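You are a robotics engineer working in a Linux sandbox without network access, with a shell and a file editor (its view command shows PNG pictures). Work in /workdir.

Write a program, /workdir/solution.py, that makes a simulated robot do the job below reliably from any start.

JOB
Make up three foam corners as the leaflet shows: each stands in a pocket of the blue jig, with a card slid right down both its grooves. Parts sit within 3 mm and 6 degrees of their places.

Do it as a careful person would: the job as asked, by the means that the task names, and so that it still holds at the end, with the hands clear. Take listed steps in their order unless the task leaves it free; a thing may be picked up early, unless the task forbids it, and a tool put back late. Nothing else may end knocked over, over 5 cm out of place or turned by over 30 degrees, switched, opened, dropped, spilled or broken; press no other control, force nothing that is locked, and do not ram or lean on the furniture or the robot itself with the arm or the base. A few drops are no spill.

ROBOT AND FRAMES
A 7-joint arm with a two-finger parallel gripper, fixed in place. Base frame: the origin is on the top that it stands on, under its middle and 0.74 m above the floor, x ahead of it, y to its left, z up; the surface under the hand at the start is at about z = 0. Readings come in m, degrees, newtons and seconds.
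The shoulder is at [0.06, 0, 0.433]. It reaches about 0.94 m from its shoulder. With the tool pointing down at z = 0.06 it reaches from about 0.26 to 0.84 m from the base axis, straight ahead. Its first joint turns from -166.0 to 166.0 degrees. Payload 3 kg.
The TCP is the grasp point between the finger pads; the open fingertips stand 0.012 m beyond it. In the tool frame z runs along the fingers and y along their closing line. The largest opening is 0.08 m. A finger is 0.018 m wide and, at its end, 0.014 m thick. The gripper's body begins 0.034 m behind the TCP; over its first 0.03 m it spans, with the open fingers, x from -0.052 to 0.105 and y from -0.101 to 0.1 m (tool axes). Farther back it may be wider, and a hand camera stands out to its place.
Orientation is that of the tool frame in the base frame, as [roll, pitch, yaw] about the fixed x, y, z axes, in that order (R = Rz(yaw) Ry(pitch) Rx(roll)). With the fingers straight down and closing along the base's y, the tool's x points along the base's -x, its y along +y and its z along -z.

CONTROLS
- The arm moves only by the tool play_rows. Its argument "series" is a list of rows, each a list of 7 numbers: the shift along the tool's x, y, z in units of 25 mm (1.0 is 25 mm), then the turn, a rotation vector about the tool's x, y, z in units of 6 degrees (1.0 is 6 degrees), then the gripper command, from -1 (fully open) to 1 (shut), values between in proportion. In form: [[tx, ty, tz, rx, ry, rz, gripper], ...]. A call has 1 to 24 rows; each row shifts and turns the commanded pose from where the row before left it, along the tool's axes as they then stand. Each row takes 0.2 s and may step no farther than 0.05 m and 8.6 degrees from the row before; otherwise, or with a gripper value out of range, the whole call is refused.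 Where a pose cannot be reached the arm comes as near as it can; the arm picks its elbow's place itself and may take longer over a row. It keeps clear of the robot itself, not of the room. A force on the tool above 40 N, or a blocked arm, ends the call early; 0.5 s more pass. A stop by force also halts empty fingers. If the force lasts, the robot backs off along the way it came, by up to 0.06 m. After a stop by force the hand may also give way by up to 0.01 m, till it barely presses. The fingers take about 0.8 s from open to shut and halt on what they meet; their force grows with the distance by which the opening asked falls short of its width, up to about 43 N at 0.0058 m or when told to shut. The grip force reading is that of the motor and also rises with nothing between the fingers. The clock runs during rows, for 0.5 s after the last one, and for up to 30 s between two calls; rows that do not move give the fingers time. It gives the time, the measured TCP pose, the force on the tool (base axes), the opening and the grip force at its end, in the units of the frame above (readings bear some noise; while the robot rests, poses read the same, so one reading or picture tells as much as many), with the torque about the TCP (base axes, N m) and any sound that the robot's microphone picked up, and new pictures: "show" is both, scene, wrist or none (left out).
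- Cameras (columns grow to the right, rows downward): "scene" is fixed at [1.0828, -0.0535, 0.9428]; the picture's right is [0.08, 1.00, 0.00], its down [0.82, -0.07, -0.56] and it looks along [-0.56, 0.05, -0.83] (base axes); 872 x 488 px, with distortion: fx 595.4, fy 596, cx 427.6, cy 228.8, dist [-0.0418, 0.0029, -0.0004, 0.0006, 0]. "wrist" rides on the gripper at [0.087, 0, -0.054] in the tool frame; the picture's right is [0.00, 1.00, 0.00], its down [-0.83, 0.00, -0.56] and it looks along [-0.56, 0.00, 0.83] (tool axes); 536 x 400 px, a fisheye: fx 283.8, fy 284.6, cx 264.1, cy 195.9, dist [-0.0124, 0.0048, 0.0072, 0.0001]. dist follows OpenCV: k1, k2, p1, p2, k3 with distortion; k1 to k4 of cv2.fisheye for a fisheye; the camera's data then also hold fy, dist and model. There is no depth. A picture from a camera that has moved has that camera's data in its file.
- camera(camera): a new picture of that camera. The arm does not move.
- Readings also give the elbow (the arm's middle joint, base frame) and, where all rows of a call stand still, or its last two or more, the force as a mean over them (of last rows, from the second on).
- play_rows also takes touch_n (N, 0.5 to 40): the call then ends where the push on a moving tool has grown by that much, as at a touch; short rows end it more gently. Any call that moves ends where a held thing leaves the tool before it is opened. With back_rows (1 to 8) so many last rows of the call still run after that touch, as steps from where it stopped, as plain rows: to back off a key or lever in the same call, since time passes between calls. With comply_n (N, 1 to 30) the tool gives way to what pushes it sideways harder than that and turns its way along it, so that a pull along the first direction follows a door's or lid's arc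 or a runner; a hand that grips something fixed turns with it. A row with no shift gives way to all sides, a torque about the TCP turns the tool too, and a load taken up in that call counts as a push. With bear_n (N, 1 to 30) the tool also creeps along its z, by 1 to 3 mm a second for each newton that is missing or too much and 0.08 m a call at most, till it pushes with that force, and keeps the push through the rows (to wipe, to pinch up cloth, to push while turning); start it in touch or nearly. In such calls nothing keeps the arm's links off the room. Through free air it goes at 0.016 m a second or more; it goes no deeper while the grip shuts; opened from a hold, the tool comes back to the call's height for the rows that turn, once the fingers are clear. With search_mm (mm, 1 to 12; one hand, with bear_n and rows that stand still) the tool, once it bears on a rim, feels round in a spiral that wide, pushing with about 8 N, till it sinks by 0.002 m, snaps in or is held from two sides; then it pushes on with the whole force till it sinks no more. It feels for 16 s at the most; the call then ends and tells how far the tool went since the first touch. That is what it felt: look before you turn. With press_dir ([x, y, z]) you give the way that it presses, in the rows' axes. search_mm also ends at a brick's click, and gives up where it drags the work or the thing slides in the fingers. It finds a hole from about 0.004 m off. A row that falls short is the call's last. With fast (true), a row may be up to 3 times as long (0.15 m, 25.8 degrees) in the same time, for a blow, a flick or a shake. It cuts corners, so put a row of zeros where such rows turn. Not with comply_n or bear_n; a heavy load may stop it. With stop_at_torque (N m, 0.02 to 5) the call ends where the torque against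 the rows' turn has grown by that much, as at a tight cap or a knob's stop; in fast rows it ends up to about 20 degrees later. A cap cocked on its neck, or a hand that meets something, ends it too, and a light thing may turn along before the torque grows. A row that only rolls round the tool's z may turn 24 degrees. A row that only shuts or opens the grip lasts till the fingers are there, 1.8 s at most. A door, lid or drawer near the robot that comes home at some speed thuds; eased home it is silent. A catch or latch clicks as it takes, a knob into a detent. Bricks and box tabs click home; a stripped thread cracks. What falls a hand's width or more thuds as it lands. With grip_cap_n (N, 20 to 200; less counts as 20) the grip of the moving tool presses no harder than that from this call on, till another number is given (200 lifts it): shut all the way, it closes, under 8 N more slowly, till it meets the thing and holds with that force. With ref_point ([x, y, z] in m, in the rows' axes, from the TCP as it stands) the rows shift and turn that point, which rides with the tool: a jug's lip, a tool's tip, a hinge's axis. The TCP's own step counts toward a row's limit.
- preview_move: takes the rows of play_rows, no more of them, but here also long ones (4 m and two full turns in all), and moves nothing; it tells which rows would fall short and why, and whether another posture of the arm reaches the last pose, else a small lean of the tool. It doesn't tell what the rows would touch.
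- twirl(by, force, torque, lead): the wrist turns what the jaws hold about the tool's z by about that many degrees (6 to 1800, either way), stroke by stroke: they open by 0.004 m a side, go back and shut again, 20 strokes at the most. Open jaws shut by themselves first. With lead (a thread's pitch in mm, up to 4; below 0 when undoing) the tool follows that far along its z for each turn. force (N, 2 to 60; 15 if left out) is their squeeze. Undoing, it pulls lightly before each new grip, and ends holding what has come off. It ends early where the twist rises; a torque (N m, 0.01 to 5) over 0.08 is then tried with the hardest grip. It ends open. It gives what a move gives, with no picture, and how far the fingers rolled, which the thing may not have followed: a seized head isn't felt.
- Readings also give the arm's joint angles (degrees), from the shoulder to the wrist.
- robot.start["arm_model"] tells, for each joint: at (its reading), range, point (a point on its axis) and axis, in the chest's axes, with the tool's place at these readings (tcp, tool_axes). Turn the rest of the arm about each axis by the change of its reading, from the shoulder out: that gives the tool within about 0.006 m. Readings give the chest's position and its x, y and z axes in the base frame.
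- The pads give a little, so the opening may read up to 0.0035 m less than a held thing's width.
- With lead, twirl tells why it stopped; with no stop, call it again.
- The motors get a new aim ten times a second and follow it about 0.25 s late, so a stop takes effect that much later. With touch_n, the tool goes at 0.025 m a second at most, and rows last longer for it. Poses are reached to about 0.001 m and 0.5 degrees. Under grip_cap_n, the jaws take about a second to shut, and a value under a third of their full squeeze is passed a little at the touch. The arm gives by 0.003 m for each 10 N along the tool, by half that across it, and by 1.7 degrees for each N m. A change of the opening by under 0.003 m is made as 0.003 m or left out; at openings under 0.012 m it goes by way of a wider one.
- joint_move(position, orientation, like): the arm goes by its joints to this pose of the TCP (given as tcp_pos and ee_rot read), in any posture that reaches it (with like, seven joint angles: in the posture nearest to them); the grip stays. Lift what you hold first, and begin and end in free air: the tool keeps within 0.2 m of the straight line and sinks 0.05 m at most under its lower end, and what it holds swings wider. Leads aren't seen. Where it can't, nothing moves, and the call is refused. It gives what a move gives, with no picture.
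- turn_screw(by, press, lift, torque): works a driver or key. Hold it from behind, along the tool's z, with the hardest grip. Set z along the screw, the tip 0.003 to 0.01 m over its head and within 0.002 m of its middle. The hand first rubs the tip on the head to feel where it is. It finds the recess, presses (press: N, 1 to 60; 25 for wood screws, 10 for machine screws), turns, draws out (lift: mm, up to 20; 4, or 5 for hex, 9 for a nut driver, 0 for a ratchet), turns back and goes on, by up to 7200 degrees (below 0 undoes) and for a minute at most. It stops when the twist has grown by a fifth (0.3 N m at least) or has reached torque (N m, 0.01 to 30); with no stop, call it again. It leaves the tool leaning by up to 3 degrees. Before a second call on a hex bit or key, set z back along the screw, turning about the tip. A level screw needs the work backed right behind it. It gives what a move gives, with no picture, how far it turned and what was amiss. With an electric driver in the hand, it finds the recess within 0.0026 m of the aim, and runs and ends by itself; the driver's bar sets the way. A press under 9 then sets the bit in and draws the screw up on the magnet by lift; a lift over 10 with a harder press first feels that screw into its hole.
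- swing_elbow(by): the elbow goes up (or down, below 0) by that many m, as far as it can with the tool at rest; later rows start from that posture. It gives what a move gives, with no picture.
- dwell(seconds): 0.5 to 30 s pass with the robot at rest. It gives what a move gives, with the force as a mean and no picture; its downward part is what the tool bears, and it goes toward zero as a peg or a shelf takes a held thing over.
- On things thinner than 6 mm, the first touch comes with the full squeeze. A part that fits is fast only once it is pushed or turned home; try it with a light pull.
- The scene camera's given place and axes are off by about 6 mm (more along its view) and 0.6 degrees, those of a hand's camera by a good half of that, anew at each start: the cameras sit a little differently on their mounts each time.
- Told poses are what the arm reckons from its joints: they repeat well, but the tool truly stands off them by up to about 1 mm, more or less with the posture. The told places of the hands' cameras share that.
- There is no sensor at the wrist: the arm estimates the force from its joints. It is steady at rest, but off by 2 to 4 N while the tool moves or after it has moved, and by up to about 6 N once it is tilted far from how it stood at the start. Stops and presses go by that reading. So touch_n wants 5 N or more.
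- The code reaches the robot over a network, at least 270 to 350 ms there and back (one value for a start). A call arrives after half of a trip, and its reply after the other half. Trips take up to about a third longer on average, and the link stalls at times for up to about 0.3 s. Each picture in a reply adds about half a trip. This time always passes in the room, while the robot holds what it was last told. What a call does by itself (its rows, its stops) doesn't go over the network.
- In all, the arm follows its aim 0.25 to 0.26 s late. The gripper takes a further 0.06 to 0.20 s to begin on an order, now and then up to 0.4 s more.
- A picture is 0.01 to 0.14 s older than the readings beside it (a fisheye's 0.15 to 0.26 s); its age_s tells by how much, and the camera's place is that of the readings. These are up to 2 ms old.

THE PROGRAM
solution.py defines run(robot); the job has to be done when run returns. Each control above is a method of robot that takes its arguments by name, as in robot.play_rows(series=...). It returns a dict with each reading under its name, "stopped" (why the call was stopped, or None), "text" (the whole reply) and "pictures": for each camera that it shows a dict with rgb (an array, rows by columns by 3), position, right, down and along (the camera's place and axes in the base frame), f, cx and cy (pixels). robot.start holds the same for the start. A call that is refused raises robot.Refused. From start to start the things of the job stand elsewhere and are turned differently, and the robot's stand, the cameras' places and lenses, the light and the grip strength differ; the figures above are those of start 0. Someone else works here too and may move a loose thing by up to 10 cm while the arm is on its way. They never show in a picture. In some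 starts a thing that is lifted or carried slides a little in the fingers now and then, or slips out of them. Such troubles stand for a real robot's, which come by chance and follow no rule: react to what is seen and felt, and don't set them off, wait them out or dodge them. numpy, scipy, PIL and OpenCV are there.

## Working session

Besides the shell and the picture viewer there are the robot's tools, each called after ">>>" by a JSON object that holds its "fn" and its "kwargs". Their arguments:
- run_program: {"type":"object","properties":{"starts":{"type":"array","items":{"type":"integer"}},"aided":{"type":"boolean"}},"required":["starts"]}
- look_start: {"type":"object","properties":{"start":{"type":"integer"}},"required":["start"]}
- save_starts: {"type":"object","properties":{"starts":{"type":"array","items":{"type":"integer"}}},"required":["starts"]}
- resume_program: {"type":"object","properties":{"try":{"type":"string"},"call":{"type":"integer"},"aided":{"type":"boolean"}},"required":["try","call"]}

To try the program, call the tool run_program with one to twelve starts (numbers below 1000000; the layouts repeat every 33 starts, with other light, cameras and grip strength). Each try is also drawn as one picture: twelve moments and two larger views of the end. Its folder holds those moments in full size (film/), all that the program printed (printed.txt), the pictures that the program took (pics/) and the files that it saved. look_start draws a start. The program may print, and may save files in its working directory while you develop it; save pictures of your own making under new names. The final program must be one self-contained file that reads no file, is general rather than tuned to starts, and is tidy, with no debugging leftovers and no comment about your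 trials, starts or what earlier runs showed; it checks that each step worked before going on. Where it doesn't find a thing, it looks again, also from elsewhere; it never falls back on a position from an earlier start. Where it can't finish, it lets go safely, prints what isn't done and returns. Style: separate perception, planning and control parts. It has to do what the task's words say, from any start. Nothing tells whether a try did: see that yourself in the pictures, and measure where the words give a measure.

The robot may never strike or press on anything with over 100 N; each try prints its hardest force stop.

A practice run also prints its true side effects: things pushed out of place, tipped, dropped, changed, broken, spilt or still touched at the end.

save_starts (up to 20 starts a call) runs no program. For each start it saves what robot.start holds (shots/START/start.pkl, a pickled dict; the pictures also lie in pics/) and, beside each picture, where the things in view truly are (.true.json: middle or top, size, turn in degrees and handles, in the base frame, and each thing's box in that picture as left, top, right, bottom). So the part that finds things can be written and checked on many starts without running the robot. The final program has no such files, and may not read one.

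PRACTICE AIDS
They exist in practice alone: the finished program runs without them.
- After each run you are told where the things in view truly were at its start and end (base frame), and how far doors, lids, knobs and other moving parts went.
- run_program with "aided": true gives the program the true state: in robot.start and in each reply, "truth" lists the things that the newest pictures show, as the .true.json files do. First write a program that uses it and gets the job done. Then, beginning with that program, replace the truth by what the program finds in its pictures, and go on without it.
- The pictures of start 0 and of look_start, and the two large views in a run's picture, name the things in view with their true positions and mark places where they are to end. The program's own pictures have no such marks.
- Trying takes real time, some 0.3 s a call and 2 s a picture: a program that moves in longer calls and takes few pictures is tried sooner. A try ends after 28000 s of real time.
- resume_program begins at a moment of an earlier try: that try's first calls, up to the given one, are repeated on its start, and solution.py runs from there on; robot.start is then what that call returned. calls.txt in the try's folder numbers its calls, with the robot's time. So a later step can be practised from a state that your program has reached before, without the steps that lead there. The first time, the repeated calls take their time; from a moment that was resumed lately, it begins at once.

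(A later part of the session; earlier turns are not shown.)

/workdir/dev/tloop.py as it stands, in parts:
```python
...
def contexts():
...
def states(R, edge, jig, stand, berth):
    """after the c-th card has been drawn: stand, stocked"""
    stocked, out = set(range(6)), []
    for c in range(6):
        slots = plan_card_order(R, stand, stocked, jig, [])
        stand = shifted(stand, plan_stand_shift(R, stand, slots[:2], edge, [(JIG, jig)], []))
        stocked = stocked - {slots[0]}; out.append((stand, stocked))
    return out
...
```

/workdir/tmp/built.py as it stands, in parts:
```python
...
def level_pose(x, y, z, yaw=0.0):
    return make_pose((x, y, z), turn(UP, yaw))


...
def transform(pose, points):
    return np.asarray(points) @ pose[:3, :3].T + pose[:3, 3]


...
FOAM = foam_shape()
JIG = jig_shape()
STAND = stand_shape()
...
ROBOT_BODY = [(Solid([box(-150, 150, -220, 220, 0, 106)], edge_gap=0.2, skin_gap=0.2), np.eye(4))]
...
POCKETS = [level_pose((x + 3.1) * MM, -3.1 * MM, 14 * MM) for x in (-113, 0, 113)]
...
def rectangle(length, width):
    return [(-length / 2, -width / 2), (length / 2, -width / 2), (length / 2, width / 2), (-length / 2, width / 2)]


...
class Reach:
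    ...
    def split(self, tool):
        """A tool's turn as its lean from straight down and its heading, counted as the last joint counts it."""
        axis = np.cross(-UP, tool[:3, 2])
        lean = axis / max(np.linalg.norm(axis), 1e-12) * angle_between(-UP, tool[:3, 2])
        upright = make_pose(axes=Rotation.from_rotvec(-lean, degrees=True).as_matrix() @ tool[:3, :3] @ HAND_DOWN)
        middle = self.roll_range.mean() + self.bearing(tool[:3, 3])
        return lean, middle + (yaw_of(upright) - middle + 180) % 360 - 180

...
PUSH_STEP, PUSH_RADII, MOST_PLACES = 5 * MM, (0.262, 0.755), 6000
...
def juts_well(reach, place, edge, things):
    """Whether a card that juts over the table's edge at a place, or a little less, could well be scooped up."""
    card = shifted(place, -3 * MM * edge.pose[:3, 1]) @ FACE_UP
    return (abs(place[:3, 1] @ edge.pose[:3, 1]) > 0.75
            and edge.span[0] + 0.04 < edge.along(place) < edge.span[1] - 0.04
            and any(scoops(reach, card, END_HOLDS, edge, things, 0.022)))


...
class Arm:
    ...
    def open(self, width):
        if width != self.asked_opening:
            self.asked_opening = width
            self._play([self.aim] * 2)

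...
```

```bash
cd /workdir; cat src/e_control.py; sed -n 1,200p src/a_head.py
```

```text
# ======================================================================================
# Control
# ======================================================================================

ROW_SHIFT, ROW_TURN, ROWS_A_CALL, FULL_OPENING = 25 * MM, 6.0, 24, 80 * MM
FOAM_SQUEEZE, CARD_SQUEEZE, TOUCH = 25, 200, 8  # newtons; 200 leaves the grip without a cap


class Arm:
    """Moves the tool through poses and keeps the newest readings."""

    def __init__(self, robot, reach, obstacles):
        self.robot, self.reach, self.obstacles = robot, reach, obstacles
        self._read(robot.start)
        self.aim, self.asked_opening = self.tool, self.opening

    def _read(self, reply):
        self.reply, self.opening = reply, reply["gripper_width"]
        self.tool = make_pose(reply["tcp_pos"], Rotation.from_euler("xyz", reply["ee_rot"], degrees=True).as_matrix())

    def _call(self, control, **arguments):
        try:
            return control(**arguments)
        except self.robot.Refused as refusal:
            raise Trouble(f"the robot refused a call ({refusal})") from None

    def _rows(self, poses):
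        grip = float(np.clip(1 - 2 * self.asked_opening / FULL_OPENING, -1, 1))
        return [[*(step[:3] / ROW_SHIFT).tolist(), *(step[3:] / ROW_TURN).tolist(), grip]
                for step in map(step_between, [self.aim] + poses, poses)]

    def _play(self, poses, **options):
        """Play rows through the poses; gives why that ended early, or None."""
        for first in range(0, len(poses), ROWS_A_CALL):
            part = poses[first:first + ROWS_A_CALL]
            self._read(self._call(self.robot.play_rows, series=self._rows(part), **options))
            distance, angle = apart(part[-1], self.tool)
            if self.reply["stopped"] or distance > 12 * MM or angle > 4 or "out of reach" in self.reply["text"]:
                self.aim = self.tool
                return self.reply["stopped"] or "the arm fell short"
            self.aim = part[-1] @ step_pose(0.3 * step_between(part[-1], self.tool))
        return None

    def move(self, *goals, stride=40 * MM):
        """Go through the poses on straight lines, with a short halt at each."""
        poses = []
        for start, goal in zip((self.aim,) + goals, goals):
            distance, angle = apart(start, goal)
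            if distance > 0.05 * MM or angle > 0.05:
                poses += poses[-1:] + self.reach.path(start, goal, stride)
        stop = self._play(poses)
        if stop:
            raise Trouble(stop)

    def travel(self, goal, height=TRAVEL_HEIGHT):
        """Up to a height that clears the things, across, and down to the goal."""
        above, over = plan_crossing(self.reach, self.aim, goal, height, self.obstacles)
        if self.reach.radius(self.aim) < INNER_RADIUS or self._wound():
            self.move(above)
            self.raise_elbow()
            if self._wound():
                self.straighten()
            above = self.aim
        self.move(above, over, goal)
        self.raise_elbow()

    def feel(self, goal, stride=4 * MM, touch=TOUCH):
        """Creep to a pose; gives how far short of it something stops the tool twice over."""
        short = np.inf
        while True:
            start = self.aim
            stop = self._play(self.reach.path(start, goal, stride), touch_n=touch)
            before, short = short, apart(self.tool, goal)[0]
            if not stop or short < 1.5 * MM or before - short < 2 * MM:
                return short
            self._play([shifted(self.aim, 3 * MM * unit(start[:3, 3] - goal[:3, 3]))])

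    def slide(self, way):
        """Creep along a way at the present height, till it ends or something resists."""
        self._play([at_height(pose, self.aim[2, 3]) for pose in way], touch_n=1.5 * TOUCH)

    def reaches(self, goal):
        """Whether the arm could travel to a pose."""
        over = self.reach.kept_out(at_height(goal, TRAVEL_HEIGHT))
        rows = self._rows(self.reach.path(self.aim, over, 0.2, 30) + [goal])
        return "would fall short" not in self._call(self.robot.preview_move, series=rows)["text"]

    def _wound(self):
        """Whether the upper arm or the forearm has rolled far round, as they do near the robot's body."""
        _, _, upper_arm, _, forearm = self.reply["joint angles"][:5]
        return abs(upper_arm) > 60 or abs(forearm) > 90

    def raise_elbow(self):
        """Swing the elbow back up where it has sunk to one side."""
        _, shoulder, upper_arm = self.reply["joint angles"][:3]
        if abs(upper_arm) > 20 and abs(shoulder) > 5:
            self._read(self._call(self.robot.swing_elbow, by=0.3))

    def straighten(self):
        """Go by the joints to the plain posture, high over the table."""
        pose = self.reach.upright_place(self.aim)
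        with contextlib.suppress(Trouble):
            self.move(pose)
        with contextlib.suppress(Trouble):
            self.raise_elbow()
        angles = Rotation.from_matrix(pose[:3, :3]).as_euler("xyz", degrees=True)
        with contextlib.suppress(self.robot.Refused):
            self._read(self.robot.joint_move(position=pose[:3, 3].tolist(), orientation=angles.tolist(),
                                             like=self.reach.plain_posture(pose).tolist()))
        self.aim = self.tool

    def open(self, width):
        if width != self.asked_opening:
            self.asked_opening = width
            self._play([self.aim] * 2)

    def pinch(self, force):
        self.asked_opening = 0.0
        self._play([self.aim] * 2, grip_cap_n=force)

    def picture(self, camera):
        self._play([self.aim], show=camera)
        return self.reply["pictures"][camera]


class Eyes:
    """Takes pictures and knows how the hand's camera sits."""

    def __init__(self, arm, start):
        wrist, scene = start["pictures"]["wrist"], start["pictures"]["scene"]
        self.arm = arm
        self.mount, self.mount_error = inverse(arm.tool) @ camera_pose(wrist), None
        rows, columns = wrist["rgb"].shape[:2]
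        self.wrist_cast = colour_cast(wrist["rgb"][int(0.92 * rows):, columns // 3:2 * columns // 3])
        self.scene_cast = colour_cast(scene["rgb"])

    def wrist(self):
        picture = self.arm.picture("wrist")
        tool = make_pose(self.arm.tool[:3, 3], camera_pose(picture)[:3, :3] @ self.mount[:3, :3].T)
        return View(picture, self.wrist_cast, tool @ self.mount, self.mount_error, tool, self.arm.opening)

    def scene(self):
        picture = self.arm.picture("scene")
        return View(picture, self.scene_cast, camera_pose(picture), tool=self.arm.tool, opening=self.arm.opening)

    def calibrate(self, views, sightings):
        """Learn the mount's error from views of the jig from several sides; gives the jig's pose."""
        jig, self.mount_error = fit_mount(views, sightings)
        return jig

"""Make up three foam corners: stand each in a pocket of the jig and slide a card down both its grooves.

The parts of this file, each of which builds on those before it:
  Geometry     poses, and the shapes of the things and of the hand
  Perception   finds the things by fitting those shapes to the edges and colours in pictures
  Planning     works out grips, ways and places without moving the robot
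  Control      moves the arm and takes pictures
  Tracking     looks about and keeps what is known of where the things are
  The job      its steps, each with a check of its outcome, and what to do after a setback

Lengths are in metres and angles in degrees. A pose is a 4 x 4 matrix, in the base frame unless said otherwise.
A thing or part is a pair (shape, pose). A foam corner is called "foam" in names, to tell it from a shape's corners.
"""
import contextlib
import heapq
import itertools

import cv2
import numpy as np
from scipy.ndimage import gaussian_filter
from scipy.optimize import least_squares
from scipy.spatial.transform import Rotation
from scipy.stats import siegelslopes

MM = 0.001
UP = np.array([0.0, 0.0, 1.0])


class Trouble(Exception):
    """A step of the job could not be done."""


class DeadEnd(Trouble):
    """A step of the job could not be done, and trying it again at once is of no use."""


# ======================================================================================
# Geometry
# ======================================================================================

# ---- Poses ---------------------------------------------------------------------------

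def turn(axis, degrees):
    return Rotation.from_rotvec(np.radians(degrees) * np.asarray(axis, float)).as_matrix()


def make_pose(position=(0, 0, 0), axes=np.eye(3)):
    pose = np.eye(4)
    pose[:3, :3], pose[:3, 3] = axes, position
    return pose


def level_pose(x, y, z, yaw=0.0):
    return make_pose((x, y, z), turn(UP, yaw))


def inverse(pose):
    return make_pose(-pose[:3, :3].T @ pose[:3, 3], pose[:3, :3].T)


def transform(pose, points):
    return np.asarray(points) @ pose[:3, :3].T + pose[:3, 3]


def turn_about(point, axis, degrees):
    return make_pose(point, turn(axis, degrees)) @ make_pose(-point)


def shifted(pose, offset):
    return make_pose(pose[:3, 3] + offset, pose[:3, :3])


def backed_off(tool, distance):
    return tool @ make_pose((0, 0, -distance))


def at_height(pose, height):
    return shifted(pose, (height - pose[2, 3]) * UP)


def step_pose(step):
    """The pose of a step [x, y, z, rotation vector in degrees]."""
    return make_pose(step[:3], Rotation.from_rotvec(step[3:], degrees=True).as_matrix())


def step_between(first, second):
    """The step, in the axes of the first pose, that leads to the second."""
    change = inverse(first) @ second
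    return np.r_[change[:3, 3], Rotation.from_matrix(change[:3, :3]).as_rotvec(degrees=True)]


def apart(first, second):
    """Distance and angle between two poses."""
    step = step_between(first, second)
    return np.linalg.norm(step[:3]), np.linalg.norm(step[3:])


def yaw_of(pose):
    return np.degrees(np.arctan2(pose[1, 0] - pose[0, 1], pose[0, 0] + pose[1, 1]))


def angle_between(first, second):
    return np.degrees(np.arctan2(np.linalg.norm(np.cross(first, second)), np.dot(first, second)))


def tilt_of(pose):
    return angle_between(pose[:3, 2], UP)


def lean_of(tool):
    return angle_between(tool[:3, 2], -UP)


def unit(vectors):
    return vectors / np.linalg.norm(vectors, axis=-1, keepdims=True)


def levelled(pose):
    """The level pose on the table under a pose."""
    return level_pose(*pose[:2, 3], 0, yaw_of(pose))


def around(pose, radius):
    """A square area of the table: its least and its greatest x and y."""
    return pose[:2, 3] + np.array([[-radius], [radius]])


def hull_of(points):
    """The outline, seen from above, round some points."""
    return cv2.convexHull(np.float32(points)[:, :2].copy())[:, 0]


def depth_within(points, position):
    """How far, seen from above, a position lies within the outline round some points (below 0 outside)."""
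    return cv2.pointPolygonTest(hull_of(points), position[:2].tolist(), True)


# ---- Shapes --------------------------------------------------------------------------

FAR = 0.04  # gaps wider than this aren't told apart


def prism(outline, low, high):
    """An upright convex prism from measures in millimetres, its outline made anticlockwise."""
    outline = np.array(outline, float) * MM
    following = np.roll(outline, -1, axis=0)
    if np.sum(outline[:, 0] * following[:, 1] - outline[:, 1] * following[:, 0]) < 0:
        outline = outline[::-1]
    return outline, low * MM, high * MM


def box(x0, x1, y0, y1, z0, z1):
    return prism([(x0, y0), (x1, y0), (x1, y1), (x0, y1)], z0, z1)


class Solid:
    """A rigid shape made of prisms, with points along its outer edges and over its faces."""

    def __init__(self, prisms, colours=None, edge_gap=3 * MM, skin_gap=8 * MM):
        self.prisms = prisms
        self.hulls = [self._planes(*p) for p in prisms]
        self.corners = np.array([[*xy, z] for outline, *levels in prisms for xy in outline for z in levels])
        self.size = np.ptp(self.corners, axis=0)
        self.middle = self.corners.min(axis=0) + self.size / 2
        self.edge_points, self.edge_ways, self.edge_faces = self._edges(np.broadcast_to(edge_gap, len(prisms)))
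        self.skin, self.skin_normals, owners = self._skin(skin_gap)
        self.skin_colours = np.array(colours or [""] * len(prisms))[owners]

    @staticmethod
    def _planes(outline, low, high):
        sides = np.roll(outline, -1, axis=0) - outline
        normals = unit(np.c_[sides[:, 1], -sides[:, 0], np.zeros(len(sides))])
        return np.vstack([normals, UP, -UP]), np.r_[(normals[:, :2] * outline).sum(axis=1), high, -low]

    def _edges(self, gaps):
        """Points along the outer edges, the ways of those edges, and the normals of the two faces at each."""
        found = []
        for (outline, low, high), (normals, _), gap in zip(self.prisms, self.hulls, gaps):
            for i, (a, b) in enumerate(zip(outline, np.roll(outline, -1, axis=0))):
                for start, end, other in (([*a, high], [*b, high], UP), ([*a, low], [*b, low], -UP),
                                          ([*a, low], [*a, high], normals[(i - 1) % len(outline)])):
                    span = np.subtract(end, start)
                    count = max(1, round(np.linalg.norm(span) / gap))
                    found += [(start + span * (k + 0.5) / count, unit(span), normals[i], other)
                              for k in range(count)]
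        points, ways, first, second = (np.array(column) for column in zip(*found))
        free = np.ones(len(points), bool)
        for one, other in ((first, second), (second, first)):
            free &= self.distance(points + 0.3 * MM * one - 0.1 * MM * other) > 0
        return points[free], ways[free], np.stack([first, second], axis=1)[free]

    def _skin(self, gap):
        """Points over the outer faces, their normals, and the prisms that they belong to."""
        def spread(length):
            count = max(1, round(length / gap))
            return (np.arange(count) + 0.5) / count * length

        found = []
        for owner, ((outline, low, high), (normals, limits)) in enumerate(zip(self.prisms, self.hulls)):
            for a, b, normal in zip(outline, np.roll(outline, -1, axis=0), normals):
```

```bash
cd /workdir; sleep 240; cat tmp/l0.txt tmp/l1.txt; cat dev/tnudge.py | head -60; sed -n 200,357p src/a_head.py
```

```text
8 XXXX39; 20 XXX3XX; 1 5XX9XX; 9 992914; 18 9X979X; 105 224344; 
fail 15 of 36 mean moves 8.3 737s
14 95456X; 26 3X565X; 5 X54X3X; 12 XXXX30; 22 693693; 109 414322; 
fail 10 of 36 mean moves 5.0 858s
exec(open('/workdir/dev/lib.py').read())
import time
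def cases(runs):
    for run, st in runs:
        R = Reach(shot(st)); L = load(run, st); last = []
        for i, e in enumerate(L):
            if 'plan' not in e: continue
            card, futile, ed, things = e['plan']
            c = transform(card, CARD.middle)
            if any(np.linalg.norm(c - l) < 0.02 for l in last): continue
            last.append(c)
            edge = Edge.__new__(Edge); edge.__dict__.update(ed); edge.outline = hull_of(edge.outline)
            yield (run, st, i), R, card, edge, [(SOL[n] if n else LEAFLET_BERTH, p) for n, p in things]
def plot(card, edge, things, way, label):
    c = transform(card, CARD.middle); S = 1.0
    im = np.full((400, 400, 3), 255, np.uint8)
    px = lambda p: np.int32((np.asarray(p)[..., :2] - c[:2]) * [1e3, -1e3] * S + 200)
    cv2.polylines(im, [px(edge.outline)], True, (0, 200, 0)); cv2.polylines(im, [px(transform(edge.pose, [[edge.span[0], 0, 0], [edge.span[1], 0, 0]]))], False, (0, 100, 0), 2)
    for s, p in things:
        for o, *lv in s.prisms: cv2.polylines(im, [cv2.convexHull(px(transform(p, [[*xy, z] for xy in o for z in lv])))], True, (0, 0, 200) if s is CARD else (120, 120, 120))
    cs = transform(card, CARD_OUTLINE); cv2.polylines(im, [px(cs)], True, (0, 140, 255), 2)
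    for q in cs: cv2.putText(im, '%.0f' % (q[2] * 1e3), tuple(px(q).tolist()), 0, .4, (0, 0, 0))
    if way:
        cv2.polylines(im, [px(np.array([w[:3, 3] for w in way[0]]))], False, (255, 0, 0), 2)
        for side in (-1, 1): cv2.polylines(im, [px(transform(way[0][0], [[x * 0.009, side * (way[1] / 2 + y), 0] for x, y in ((-1, 0), (1, 0), (1, .014), (-1, .014))]))], True, (255, 0, 0))
    cv2.putText(im, label, (4, 14), 0, .45, (0, 0, 0)); cv2.rectangle(im, (0, 0), (399, 399), (0, 0, 0)); return im
if __name__ == '__main__':
    ims = []
    for key, R, card, edge, things in cases(eval(sys.argv[1])):
        t0 = time.time(); n = plan_nudge(R, card, [], edge, things); dt = time.time() - t0
        print(key, (transform(card, CARD.middle) * 1e3).round(), 'n%.0f' % np.degrees(np.arccos(abs(card[2, 1]))), 'cards', sum(s is CARD for s, _ in things), n and ('z%.0f' % (n[0][0][2, 3] * 1e3 - 12), n[1], round(apart(n[0][0], n[0][-1])[0] * 1e3), round(apart(n[0][0], n[0][-1])[1])), '%.1fs' % dt)
        ims.append(plot(card, edge, things, n, '%s %s' % (key, n and 'z%.0f' % (n[0][0][2, 3] * 1e3 - 12))))
    for k in range(0, len(ims), 20):
        part = ims[k:k + 20]; part += [np.zeros_like(ims[0])] * (-len(part) % 5)
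        cv2.imwrite('/workdir/tmp/n%d.png' % (k // 20), np.vstack([np.hstack(part[j:j + 5]) for j in range(0, len(part), 5)]))
            for a, b, normal in zip(outline, np.roll(outline, -1, axis=0), normals):
                found += [([*(a + unit(b - a) * s), low + h], normal, owner)
                          for s in spread(np.linalg.norm(b - a)) for h in spread(high - low)]
            axes = np.array([unit(outline[1] - outline[0]), -normals[0, :2]])
            flat = outline @ axes.T
            for offset in itertools.product(*(spread(size) for size in np.ptp(flat, axis=0))):
                xy = (flat.min(axis=0) + offset) @ axes
                if np.all(normals[:-2, :2] @ xy < limits[:-2]):
                    found += [([*xy, high], UP, owner), ([*xy, low], -UP, owner)]
        points, normals, owners = (np.array(column) for column in zip(*found))
        free = self.distance(points + 0.3 * MM * normals) > 0
        return points[free], normals[free], owners[free]

    def distance(self, points):
        """How far points lie outside the shape (below 0 inside)."""
        return np.min([(points @ normals.T - limits).max(axis=1) for normals, limits in self.hulls], axis=0)

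    def nearest(self, points):
        """How near the nearest of some points comes to the shape, but FAR at the most."""
        near = np.all(np.abs(points - self.middle) < self.size / 2 + FAR, axis=1)
        return self.distance(points[near]).min(initial=FAR)

    def hides(self, points, eye, margin=-0.05 * MM):
        """Which points the shape, grown by the margin, hides from the eye."""
        hidden = np.zeros(len(points), bool)
        sight = eye - points
        for normals, limits in self.hulls:
            rate = sight @ normals.T
            rate[np.abs(rate) < 1e-12] = 1e-12
            crossing = (limits + margin - points @ normals.T) / rate
            enter = np.where(rate < 0, crossing, 0).max(axis=1)
            leave = np.where(rate > 0, crossing, 1).min(axis=1)
            hidden |= np.maximum(enter, 0) < np.minimum(leave, 1)
        return hidden


def foam_shape():
    """Origin under the middle; wall 0 runs along x at +y, wall 1 along y at -x."""
    def from_apex(outline, low, high):
        return prism([(u - 45, 45 - v) for u, v in outline], low, high)

    def block(u0, u1, v0, v1, low, high):
        return from_apex([(u0, v0), (u1, v0), (u1, v1), (u0, v1)], low, high)

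    wall_and_lip = [(0, 90, 0, 20, 0, 100), (84, 90, 20, 24.8, 18, 92), (76, 90, 24.8, 29.5, 18, 92)]
    prisms = [block(*b) for b in wall_and_lip] + [block(*b[2:4], *b[:2], *b[4:]) for b in wall_and_lip]
    prisms += [block(20, 30, 20, 30, 18, 92), block(24.8, 36, 24.8, 36, 18, 92),
               from_apex([(0, 0), (90, 0), (90, 29.5), (29.5, 90), (0, 90)], 0, 18)]
    return Solid(prisms, ["white"] * len(prisms))


def jig_shape():
    """Origin under the middle; a blue plate with three fences round each pocket."""
    prisms = [box(-172.5, 172.5, -60, 60, 0, 14)]
    along, across = unit(np.array([1.0, 1.0])), unit(np.array([1.0, -1.0]))
    for x in (-113, 0, 113):
        bar = [np.array([x, 0]) + along * a + across * b
               for a, b in ((-30.5, 27.4), (30.5, 27.4), (30.5, 34.4), (-30.5, 34.4))]
        prisms += [box(x - 50.7, x - 43.7, -44.3, 42.7, 14, 30), box(x - 42.7, x + 44.3, 43.7, 50.7, 14, 30),
                   prism(bar, 14, 26)]
    return Solid(prisms, ["blue"] + ["wood"] * 9, edge_gap=4 * MM)


def stand_shape():
    """Origin under the middle; a plate with a pair of rails for each card."""
    prisms = [box(-85, 85, -85, 85, 0, 6)]
    for x, y in itertools.product((-42, 42), (-55, 0, 55)):
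        prisms += [box(x - 19, x + 19, y + side * 1.4, y + side * 8.4, 6, 24) for side in (-1, 1)]
    return Solid(prisms, ["wood"] * len(prisms), edge_gap=[3 * MM] + [12 * MM] * (len(prisms) - 1))


def finger_shape(side):
    """One finger in the tool's frame, with the jaws shut."""
    return Solid([box(-9, 9, 0, side * 14, -10, 12), box(-10, 10, side * 4, side * 20, -20, -10),
                  box(-11, 11, side * 8, side * 27, -36, -20)], edge_gap=5 * MM)


FOAM = foam_shape()
JIG = jig_shape()
STAND = stand_shape()
CARD = Solid([box(-25.5, 25.5, -1, 1, 0, 82)], ["kraft"])
LEAFLET = Solid([box(-210, 210, 0, 2, 0, 300)], ["pale"], 6 * MM, 20 * MM)
LEAFLET_BERTH = Solid([box(-230, 230, -18, 120, 0, 320)], edge_gap=0.04, skin_gap=0.2)
FINGERS = {side: finger_shape(side) for side in (-1, 1)}
PALM = Solid([box(-21, 21, -101, 101, -60, -34), box(-32, 32, -103, 103, -125, -60)], edge_gap=8 * MM)
HAND_FITTINGS = Solid([box(-52, -20, -20, 20, -95, -50), box(72, 116, -20, 20, -90, -42),
                       box(30, 75, -10, 10, -112, -62), box(-55, 55, -55, 55, -270, -125)], edge_gap=8 * MM)
ROBOT_BODY = [(Solid([box(-150, 150, -220, 220, 0, 106)], edge_gap=0.2, skin_gap=0.2), np.eye(4))]

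FINGERTIP = 12 * MM  # how far the fingers reach beyond the grasp point
RAIL_HEIGHT = 18 * MM
FOAM_HEIGHT, CARD_HEIGHT, CARD_WIDTH = 100 * MM, 82 * MM, 51 * MM
WALL, WALL_AND_LIP = 20 * MM, 29.5 * MM  # a wall's thickness, and the same at its end
LIP_BEGINS = 76 * MM  # from the apex along a wall
APEX_FOOT = np.array([-45, 45, 0]) * MM
APEX = unit(APEX_FOOT)
WALL_WAYS = np.array([[1.0, 0, 0], [0, -1.0, 0]])
CARD_OUTLINE = np.array([[-25.5, 0, 0], [25.5, 0, 0], [25.5, 0, 82], [-25.5, 0, 82]]) * MM
LEAFLET_LEAN = turn([1, 0, 0], -30)
WORKSPACE = np.array([[-0.25, -0.85], [1.1, 0.85]])

# Where a corner stands in the jig's frame, and a card in a corner's and in the stand's frame.
POCKETS = [level_pose((x + 3.1) * MM, -3.1 * MM, 14 * MM) for x in (-113, 0, 113)]
GROOVES = [level_pose(12 * MM, 22.6 * MM, 18 * MM), level_pose(-22.6 * MM, -12 * MM, 18 * MM, 90)]
SLOTS = [level_pose(x * MM, y * MM, 6 * MM) for x, y in itertools.product((-42, 42), (-55, 0, 55))]


# ---- Shapes at poses -----------------------------------------------------------------

def placed(pose, parts):
    return [(solid, pose @ place) for solid, place in parts]


def cards_in(stand, slots):
    return [(CARD, stand @ SLOTS[i]) for i in slots]


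def hand_parts(tool, opening):
    """The parts of the hand that its camera can see."""
    fingers = [(finger, tool @ make_pose((0, side * opening / 2, 0))) for side, finger in FINGERS.items()]
    return [(PALM, tool), *fingers]


def whole_hand(tool, opening):
    return hand_parts(tool, opening) + [(HAND_FITTINGS, tool)]


def tall(things):
    """The things that reach higher than a carried corner's underside."""
    return [thing for thing in things if thing[0] not in (JIG, STAND)]


def points_of(parts):
    return np.vstack([transform(pose, points) for solid, pose in parts for points in (solid.edge_points, solid.skin)])


def gap_from(points, things):
    return min([solid.nearest(transform(inverse(pose), points)) for solid, pose in things], default=FAR)


def gap(parts, things):
    """The least gap between some parts and some things, both lists of (shape, pose)."""
    return gap_from(points_of(parts), things)


def lowest(solid, pose):
    return transform(pose, solid.corners)[:, 2].min()


def clearance(parts, things):
    """The least gap between some parts and the things or the table."""
    return min(gap(parts, things), *(lowest(*part) - 6 * MM for part in parts))


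def footing(card):
    """A level pose on the table under a card's middle, with its y along the card."""
    return level_pose(*transform(card, CARD.middle)[:2], 0, np.degrees(np.arctan2(-card[0, 2], card[1, 2])))
```

```bash
cd /workdir; cat tmp/l0.txt tmp/l1.txt; ls -la tmp/n0.png
```

```text
8 XXXX39; 20 XXX3XX; 1 5XX9XX; 9 992914; 18 9X979X; 105 224344; 
fail 15 of 36 mean moves 8.3 737s
14 95456X; 26 3X565X; 5 X54X3X; 12 XXXX30; 22 693693; 109 414322; 
fail 10 of 36 mean moves 5.0 858s
-rw-r--r-- 1 agent agent 364947 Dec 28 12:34 tmp/n0.png
```

View /workdir/tmp/n0.png

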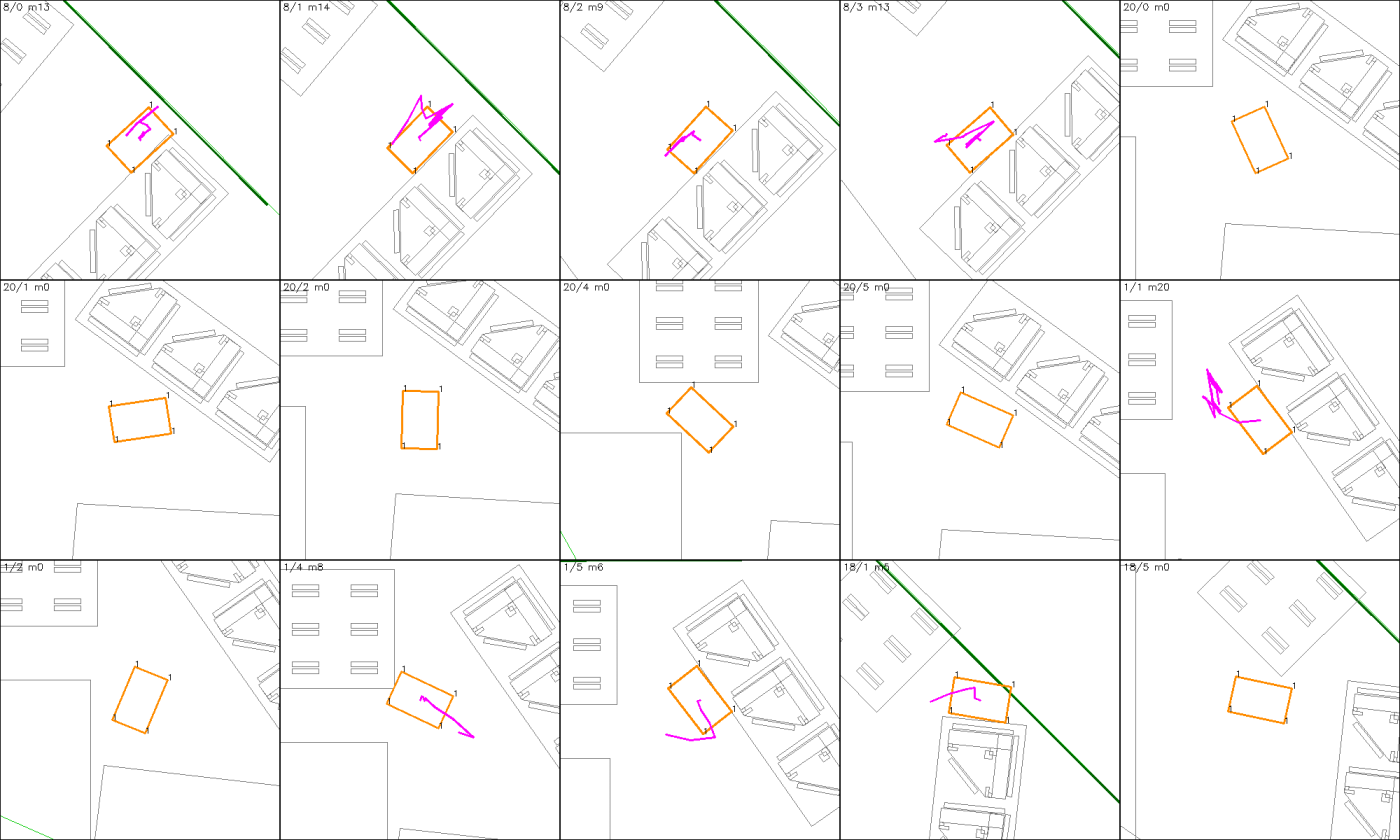

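```bash
cd /workdir; grep -n "^def \|^class \|^    def \|^[A-Z_, ]* = " src/d_plan.py; sed -n '/^def hand_has_room/,/^def plan_crossing/p' src/d_plan.py | head -40; sed -n '/^def plan_card_order/,$p' src/d_plan.py
```

```text
8:HAND_DOWN = np.diag([-1.0, 1.0, -1.0])
9:TRAVEL_HEIGHT, CARRY_HEIGHT, SWING_HEIGHT, SEARCH_HEIGHT, OVER_LEAFLET = 0.19, 0.225, 0.26, 0.32, 0.36
10:INNER_RADIUS, CARD_RADIUS = 0.36, 0.33  # how near to the robot's axis the hand travels, and takes a card
11:LEAST_SPARE, MOST_LEAN, WIDEST_BEARING = 3 * MM, 56, 105
12:FOAM_OPENING, CARD_OPENING, RAIL_OPENING = 46 * MM, 22 * MM, 30 * MM
15:class Reach:
18:    def __init__(self, start):
30:    def spare(self, tool):
36:    def radius(self, pose):
39:    def bearing(self, position):
42:    def outward(self, pose):
45:    def at_radius(self, tool, radius):
48:    def kept_out(self, tool, radius=INNER_RADIUS):
52:    def within(self, tool):
58:    def split(self, tool):
66:    def roll_spare(self, tool):
71:    def bend_spare(self, tool):
81:    def allows(self, poses, stretch=LEAST_SPARE, roll=15):
86:    def upright_place(self, tool):
90:    def plain_posture(self, tool):
95:    def path(self, start, goal, stride, turn_stride=8.0):
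116:def viewpoint(reach, mount, target, heading, height, slope=60):
131:def plan_crossing(reach, start, goal, height, obstacles):
140:def hand_has_room(poses, opening, things, edge, margin=2 * MM):
155:LEVEL, STANDING, TUMBLED = 3, 8, 35  # grades of tilt
158:class Grasp:
164:    def __init__(self, wall, side, along, depth, pitch, skew=0):
177:TOP_GRASPS = sorted((Grasp(wall, side, along * MM, 11 * MM, pitch, skew)
180:END_GRASPS = [Grasp(wall, side, 83 * MM, depth, -pitch) for pitch in (45, 36, 54, 90, 70, 110, 135, 126, 144)
182:NIPS = [Grasp(wall, side, along * MM, depth * MM, -pitch, skew)
185:RESTS = [np.eye(4), *(make_pose(45 * MM * UP, turn(np.cross(way, UP), 90)) @ make_pose(-FOAM.middle)
189:def grasp_fits(reach, grasp, foam, things):
200:def can_seat(reach, tool, things):
205:def plan_grasp(reach, foam, seat, things):
224:def plan_tug(reach, foam, nip, things):
226:    def room(shift):
234:def resting_places(reach, foam, held, landmarks, edge, things):
257:def plan_low_route(reach, start, goal, held, things):
266:    def room(poses):
269:    def free(first, last):
274:    def exits(end):
290:CARD_GRIP_DEPTHS = 8 * MM, 5 * MM, 2 * MM
291:RAIL_GRIP = 22 * MM
294:def away_from_robot(reach, stand):
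300:def plan_card_order(reach, stand, slots, jig, strays):
302:    def rank(slot):
311:def plan_stand_shift(reach, stand, slots, edge, things, stray_cards):
316:    def innermost(shift):
319:    def is_safe(shift):
333:def roomier_places(reach, stand, jig, edge, things):
335:    def room(place):
343:def plan_rail_grasp(reach, stand, goal, things, strays):
356:def card_in_hand(depth, slant=0):
362:def plan_card_grasp(reach, card, things):
def hand_has_room(poses, opening, things, edge, margin=2 * MM):
    """Whether the hand keeps clear of the things and of the table, which ends at its edge, at all these poses."""
    rims = np.reshape([transform(pose, CARD.edge_points) for solid, pose in things if solid is CARD], (-1, 3))
    for tool in poses:
        hand = whole_hand(tool, opening)
        points = points_of(hand)
        beyond, above = transform(inverse(edge.pose), points)[:, 1:].T
        if (np.maximum(beyond, above).min() < margin or gap_from(points, things + ROBOT_BODY) < margin
                or gap_from(rims, hand) < margin):
            return False
    return True


# ---- Corners -------------------------------------------------------------------------

LEVEL, STANDING, TUMBLED = 3, 8, 35  # grades of tilt


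class Grasp:
    """A pinch on a corner's wall, or on its end with the lip. With a skew the corner swings square to the pads.

    It knows the tool's pose in the corner's frame, and the corner's in the tool's frame once it is held.
    """

    def __init__(self, wall, side, along, depth, pitch, skew=0):
        self.wall, self.skew, self.width = wall, skew, WALL if along < LIP_BEGINS else WALL_AND_LIP
        way = WALL_WAYS[wall]
        point = APEX_FOOT + along * way + self.width / 2 * WALL_WAYS[1 - wall] + (FOAM_HEIGHT - depth) * UP
        closing = np.cross(-UP, side * way)
        axes = turn(closing, side * pitch) @ np.c_[side * way, closing, -UP]
        self.tool = make_pose(point, turn(way, skew) @ axes)
        self.held = inverse(make_pose(point, axes))
        self.cost = abs(pitch) + 2.5 * abs(skew) + 0.4 * abs(along - 56 * MM) / MM + 3 * (side < 0)
        self.upright = abs(pitch) <= 10


# Grasps for a corner that stands, for one that has tumbled, and for one that stands almost out of reach.
TOP_GRASPS = sorted((Grasp(wall, side, along * MM, 11 * MM, pitch, skew)
                     for wall, side, along in itertools.product((0, 1), (1, -1), (49, 56, 63))
                     for pitch in range(-45, 46, 5) for skew in range(-40, 41, 5)), key=lambda grasp: grasp.cost)
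def plan_card_order(reach, stand, slots, jig, strays):
    """Slots in the order to use them: those clear of stray things first, the outer line first, the jig's side first."""
    def rank(slot):
        card = stand @ SLOTS[slot]
        parts = [(CARD, card), *hand_parts(card @ inverse(card_in_hand(CARD_GRIP_DEPTHS[0])), CARD_OPENING)]
        return gap(parts, strays) < MM, -round(SLOTS[slot][:3, 3] @ away, 3), apart(card, jig)[0]

    away = stand[:3, :3].T @ away_from_robot(reach, stand)
    return sorted(slots, key=rank)


def plan_stand_shift(reach, stand, slots, edge, things, stray_cards):
    """How to draw the stand away from the robot's body so that the hand gets at the cards in these slots.

    It stops before it meets a thing, comes near the table's edge or could sweep a stray card over that.
    """
    def innermost(shift):
        return min(reach.radius(shifted(stand, shift * away) @ SLOTS[slot]) for slot in slots)

    def is_safe(shift):
        moved = shifted(stand, shift * away)
        swept = [footing(card) for card in stray_cards
                 if gap_from(transform(card, CARD.edge_points) * [1, 1, 0] + MM * UP, [(STAND, moved)]) < MM]
        return (edge.inside(moved) > 0.065 and gap([(STAND, moved)], things) > 4 * MM
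                and all(edge.inside(shifted(card, shift * away)) > 0.01 for card in swept))

    shift, away = 0.0, away_from_robot(reach, stand)
    if innermost(shift) < CARD_RADIUS - 0.015:
        while innermost(shift) < CARD_RADIUS and is_safe(shift + 5 * MM):
            shift += 5 * MM
    return shift * away


def roomier_places(reach, stand, jig, edge, things):
    """Free places for the stand, farther from the jig and the robot's body; the roomiest first."""
    def room(place):
        return min(reach.radius(place), 0.42) + apart(place, jig)[0]

    places = [shifted(stand, length * turn(UP, yaw)[:, 0]) for length in (0.06, 0.1) for yaw in range(0, 360, 20)]
    return sorted((place for place in places if edge.margin(place) > 0.1 and room(place) > room(stand) + 0.02
                   and gap([(STAND, place)], things + ROBOT_BODY) > 5 * MM), key=room, reverse=True)


def plan_rail_grasp(reach, stand, goal, things, strays):
    """The pose of the tool that pinches a slot's rails and has room to slide the stand; None if there is none."""
    options = []
    for slot, flip in itertools.product(SLOTS, (0, 180)):
        grip = at_height(slot, RAIL_GRIP) @ make_pose(axes=turn(UP, flip) @ HAND_DOWN)
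        way = [stand @ step_pose(part * step_between(stand, goal)) @ grip for part in np.linspace(0, 1, 5)]
        room = min(gap(whole_hand(pose, RAIL_OPENING), things + ROBOT_BODY) for pose in way)
        roll = min(map(reach.roll_spare, way))
        if room > 5 * MM and roll > 15 and gap(whole_hand(way[0], RAIL_OPENING), strays) > 3 * MM:
            options.append((3 * min(room, 0.015) + reach.radius(way[-1]) + 1e-4 * roll, way[0]))
    return max(options, key=lambda option: option[0])[1] if options else None


def card_in_hand(depth, slant=0):
    """A card in the tool's frame, its x towards the camera, pinched so far below its top, or aslant at a corner."""
    axes = turn([0, 1, 0], -slant) @ np.diag([1.0, -1.0, -1.0])
    return inverse(make_pose((-17 * MM * min(slant / 45, 1), 0, CARD_HEIGHT - depth), axes))


def plan_card_grasp(reach, card, things):
    """The pose of the tool that pinches a card's top, and the card in the tool's frame."""
    options = []
    for flip, depth in itertools.product((0, 180), CARD_GRIP_DEPTHS):
        held = card_in_hand(depth)
        tool = card @ level_pose(0, 0, 0, flip) @ inverse(held)
        room = min(gap(whole_hand(tool, CARD_OPENING), things), 3 * MM)
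        options.append((20 * room / MM + depth / MM + 0.2 * min(reach.roll_spare(tool), 90), tool, held))
    return max(options, key=lambda option: option[0])[1:]
```

```bash
cd /workdir; sed -n '1,/^def plan_crossing/p' src/d_plan.py; sed -n '/^class Edge/,/^def /p' src/c_*.py; cat dev/lib.py
```

```text
# ======================================================================================
# Planning
# ======================================================================================

# ---- The arm's reach and its ways ----------------------------------------------------

HAND_DOWN = np.diag([-1.0, 1.0, -1.0])
TRAVEL_HEIGHT, CARRY_HEIGHT, SWING_HEIGHT, SEARCH_HEIGHT, OVER_LEAFLET = 0.19, 0.225, 0.26, 0.32, 0.36
INNER_RADIUS, CARD_RADIUS = 0.36, 0.33  # how near to the robot's axis the hand travels, and takes a card
LEAST_SPARE, MOST_LEAN, WIDEST_BEARING = 3 * MM, 56, 105
FOAM_OPENING, CARD_OPENING, RAIL_OPENING = 46 * MM, 22 * MM, 30 * MM


class Reach:
    """What the arm can reach, from the arm's own model."""

    def __init__(self, start):
        model = start["arm_model"]
        points, along = np.array(model["point"]), np.array(model["tool_axes"])[2]
        self.shoulder = np.array(start["chest position"]) + points[0] @ np.array(start["chest axes"])
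        self.upper_arm, self.forearm = np.linalg.norm([points[3] - points[0], points[4] - points[3]], axis=1)
        self.stretch = self.upper_arm + self.forearm
        self.least_bend = model["range"][5][0] + angle_between(points[4] - points[3], model["axis"][4])
        hand = np.array(model["tcp"]) - points[4]
        self.hand_length = abs(hand @ along)
        self.wrist_offset = np.sqrt(hand @ hand - self.hand_length ** 2)
        self.roll_range = -np.array(model["range"][6])[::-1]

    def spare(self, tool):
        """How much farther the arm could stretch at this pose of the tool."""
        back = self.shoulder - (tool[:3, 3] - self.hand_length * tool[:3, 2])
        height = back @ tool[:3, 2]
        return self.stretch - np.hypot(height, np.linalg.norm(back - height * tool[:3, 2]) - self.wrist_offset)

    def radius(self, pose):
        return np.linalg.norm((pose[:3, 3] - self.shoulder)[:2])

    def bearing(self, position):
        return np.degrees(np.arctan2(position[1] - self.shoulder[1], position[0] - self.shoulder[0]))

    def outward(self, pose):
        return unit((pose[:3, 3] - self.shoulder) * [1, 1, 0])

    def at_radius(self, tool, radius):
        return shifted(tool, self.outward(tool) * (radius - self.radius(tool)))

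    def kept_out(self, tool, radius=INNER_RADIUS):
        """The pose, moved away from the robot's body if it lies inside the radius."""
        return self.at_radius(tool, max(radius, self.radius(tool)))

    def within(self, tool):
        """The pose, drawn in towards the robot as far as the arm needs to reach it."""
        while self.spare(tool) < LEAST_SPARE and self.radius(tool) > INNER_RADIUS:
            tool = self.at_radius(tool, self.radius(tool) - 3 * MM)
        return tool

    def split(self, tool):
        """A tool's turn as its lean from straight down and its heading, counted as the last joint counts it."""
        axis = np.cross(-UP, tool[:3, 2])
        lean = axis / max(np.linalg.norm(axis), 1e-12) * angle_between(-UP, tool[:3, 2])
        upright = make_pose(axes=Rotation.from_rotvec(-lean, degrees=True).as_matrix() @ tool[:3, :3] @ HAND_DOWN)
        middle = self.roll_range.mean() + self.bearing(tool[:3, 3])
        return lean, middle + (yaw_of(upright) - middle + 180) % 360 - 180

    def roll_spare(self, tool):
        """About how many degrees the last joint stands from its nearer stop."""
        roll = self.split(tool)[1] - self.bearing(tool[:3, 3])
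        return min(roll - self.roll_range[0], self.roll_range[1] - roll)

    def bend_spare(self, tool):
        """About how many degrees farther the hand could lean outwards at its wrist, with the elbow up."""
        outward = self.outward(tool)
        lean = np.arcsin(tool[:3, 2] @ outward)
        wrist = (tool[:3, 3] - self.shoulder - self.hand_length * tool[:3, 2]
                 - self.wrist_offset * (np.cos(lean) * outward + np.sin(lean) * UP))
        span = np.linalg.norm(wrist)
        corner = np.arccos(min(1, (span ** 2 + self.forearm ** 2 - self.upper_arm ** 2) / (2 * span * self.forearm)))
        return angle_between(wrist, -UP) - np.degrees(corner + lean) - self.least_bend

    def allows(self, poses, stretch=LEAST_SPARE, roll=15):
        """Whether the arm can take all these poses of the tool with so much to spare."""
        return all(self.spare(tool) > stretch and self.roll_spare(tool) > roll and self.bend_spare(tool) > roll / 3
                   for tool in poses)

    def upright_place(self, tool):
        """The pose, moved to where the upper arm stands nearly upright, so that its roll hardly swings the hand."""
        return shifted(self.at_radius(at_height(tool, 0.4), 0.6), self.hand_length * (tool[:3, 2] + UP))

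    def plain_posture(self, tool):
        """Rough joint angles for a pose, with the elbow straight up."""
        bearing = self.bearing(tool[:3, 3])
        return np.array([bearing, 10, 0, 110, 0, 60, bearing - self.split(tool)[1]])

    def path(self, start, goal, stride, turn_stride=8.0):
        """Poses along the straight line, the hand turning the way round that keeps its last joint in range."""
        (lean0, yaw0), (lean1, yaw1) = self.split(start), self.split(goal)
        if apart(start, goal)[1] < 20:
            yaw1 = yaw0 + (yaw1 - yaw0 + 180) % 360 - 180
        swing = np.hypot(np.linalg.norm(lean1 - lean0), yaw1 - yaw0) * 1.1
        count = int(max(1, np.ceil(apart(start, goal)[0] / stride), np.ceil(swing / turn_stride)))
        least = min(self.radius(start), self.radius(goal), INNER_RADIUS) - MM

        def pose_at(part):
            lean = Rotation.from_rotvec(lean0 + part * (lean1 - lean0), degrees=True).as_matrix()
            axes = lean @ turn(UP, yaw0 + part * (yaw1 - yaw0)) @ HAND_DOWN
            return self.kept_out(make_pose(start[:3, 3] + part * (goal[:3, 3] - start[:3, 3]), axes), least)

        for count in range(count, 10 * count):
            poses = [pose_at(part) for part in np.arange(1, count + 1) / count]
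            if max(np.linalg.norm((a - b)[:3, 3]) for a, b in zip(poses, [start] + poses)) < 1.15 * stride:
                break
        return poses


def viewpoint(reach, mount, target, heading, height, slope=60):
    """A pose of the tool at a height from which the hand's camera looks down a slope at a point, along a heading."""
    natural = np.degrees(np.arcsin(mount[2, 2]))
    outward = heading + (reach.bearing(target) - heading + 180) % 360 - 180
    options = itertools.product(np.linspace(heading, outward, 7), range(slope, 14, -7), (0, 20, -20, 40, -40))
    for way, tilt, pan in sorted(options, key=lambda o: abs(o[0] - heading) - 2 * o[1] + abs(o[2]) / 3):
        upright = turn(UP, way + pan) @ HAND_DOWN
        axes = turn(upright[:, 1], tilt - natural) @ upright
        sight, tool = turn(UP, -pan) @ axes @ mount[:3, 2], make_pose(target - axes @ mount[:3, 3], axes)
        tool = reach.kept_out(shifted(tool, sight * (height - tool[2, 3]) / sight[2]))
        if reach.allows([tool], 0.015) and abs(reach.bearing(tool[:3, 3])) < WIDEST_BEARING:
            return tool
    raise Trouble("that place is too far away to look at")


def plan_crossing(reach, start, goal, height, obstacles):
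class Edge:
    """A straight stretch of the table's edge: a pose on it whose y points off the table, and its span along x.

    The outline goes round all of the table that has been seen with it.
    """

    def __init__(self, points, guess, outline):
        self.points, self.outline = in_line(points, guess, 5 * MM), hull_of(outline)
        along, across, _ = transform(inverse(guess), self.points).T
        slope, offset = siegelslopes(across, along)
        self.pose = guess @ level_pose(0, offset, 0, np.degrees(np.arctan(slope)))
        self.span = along.min(), along.max()

    def along(self, pose):
        return transform(inverse(self.pose), pose[:3, 3])[0]

    def inside(self, pose):
        """How far a place lies within the edge."""
        return (self.pose[:3, 3] - pose[..., :3, 3]) @ self.pose[:3, 1]

    def margin(self, pose):
        """How far a place lies within all the table's edges, as far as they are known."""
        return min(self.inside(pose), depth_within(self.outline, pose[:3, 3]))

    def extended(self, views, place, others):
        """The edge as far as it also shows in some views of a place."""
        start = self.pose @ make_pose((self.along(place), -0.1, 0))
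        return Edge(np.vstack([self.points, *(rim_points(view, start, others) for view in views)]), self.pose,
                    np.vstack([self.outline, *(table_outline(view)[:, :2] for view in views)]))


def table_edge(view, start, others):
import glob, os, json, pickle, sys
src=''.join(open(f).read() for f in sorted(glob.glob('/workdir/src/*.py')))
open('/workdir/tmp/built.py','w').write(src)
exec(compile(src,'/workdir/tmp/built.py','exec'))
sys.path.insert(0,'/workdir/dev')
from mont import mont
IDS=sorted(int(x) for x in os.listdir('/workdir/shots') if os.path.exists(f'/workdir/shots/{x}/start.pkl'))
def shot(i): return pickle.load(open(f'/workdir/shots/{i}/start.pkl','rb'))
def truth(i,cam='scene'): return json.load(open(f'/workdir/shots/{i}/pics/000_{cam}.true.json'))['things']
SOL={'corner jig':JIG,'grooved foam corner':FOAM,'card stand':STAND,'kraft facing card':CARD}
def tpose(t): return level_pose(t['centre'][0],t['centre'][1],t['centre'][2]-t['size'][2]/2,t['yaw'])
def draw(view,items,scale=2,crop=None,label='',others=()):
    im=cv2.resize(np.clip(view.image,0,255).astype(np.uint8)[:,:,::-1],None,fx=scale,fy=scale,interpolation=cv2.INTER_CUBIC)
    for k,(s,p) in enumerate(items):
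        for u in visible_edges(view,s,p,[o for j,o in enumerate(items) if j!=k]+list(others))[1]:
            cv2.circle(im,tuple(np.round((u+.5)*scale-.5).astype(int)),1 if scale>1.9 else 0,(0,0,255),-1)
    if crop: im=im[int(crop[1]*scale):int(crop[3]*scale),int(crop[0]*scale):int(crop[2]*scale)].copy()
    cv2.putText(im,str(label),(4,14),0,.5,(0,255,255),1)
    return im
np.set_printoptions(precision=2,suppress=True,linewidth=170)
def load(run, start=""):
    return pickle.load(open(glob.glob(f'/workdir/runs/{run:03d}_start{start if start != "" else "*"}/log.pkl')[0],'rb'))
def lview(e):
    v=View(e['pic'],e['cast'],e['told'],e['error'],e['tool'],e['opening']); return v
def lfits(e): return [(SOL[f['name']],f['pose']) for f in e['fits']]
```

```bash
cd /workdir; cat > dev/tmap.py <<'EOF'
exec(open('/workdir/dev/tloop.py').read().split("if __name__ == '__main__':\n    exec")[0])
ims = []
for st, R, edge, jig, home, berth in contexts():
    im = np.full((450, 450, 3), 255, np.uint8); px = lambda p: np.int32(np.asarray(p)[..., :2] * [420, -420] + [40, 225])
    sts = states(R, edge, jig, home, berth)
    things = [(JIG, jig), (STAND, sts[5][0])] + [(FOAM, jig @ p) for p in POCKETS] + berth
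    cv2.polylines(im, [px(edge.outline)], True, (0, 200, 0))
    cv2.polylines(im, [px(transform(edge.pose, [[edge.span[0], 0, 0], [edge.span[1], 0, 0]]))], False, (0, 100, 0), 2)
    for s, p in things + ROBOT_BODY:
        for o, *lv in s.prisms: cv2.polylines(im, [cv2.convexHull(px(transform(p, [[*xy, z] for xy in o for z in lv])))], True, (120, 120, 120))
    cv2.polylines(im, [px(transform(home, CORN / np.r_[H, 1] * .085))], True, (255, 160, 160))
    for r in PUSH_RADII: cv2.circle(im, tuple(px(R.shoulder).tolist()), int(r * 420), (200, 200, 255))
    for a in np.arange(edge.span[0], edge.span[1], .02):
        if juts_well(R, edge.pose @ level_pose(a, -0.01, 0), edge, things): cv2.circle(im, tuple(px(transform(edge.pose, [a, 0, 0])).tolist()), 4, (0, 0, 255), -1)
    cv2.putText(im, str(st), (4, 14), 0, .5, (0, 0, 0)); cv2.rectangle(im, (0, 0), (449, 449), (0, 0, 0)); ims.append(im)
cv2.imwrite('/workdir/tmp/n0.png', np.vstack([np.hstack(ims[j:j + 4]) for j in range(0, 12, 4)]))
EOF
python3 dev/tmap.py
```

```text
(no output)
```

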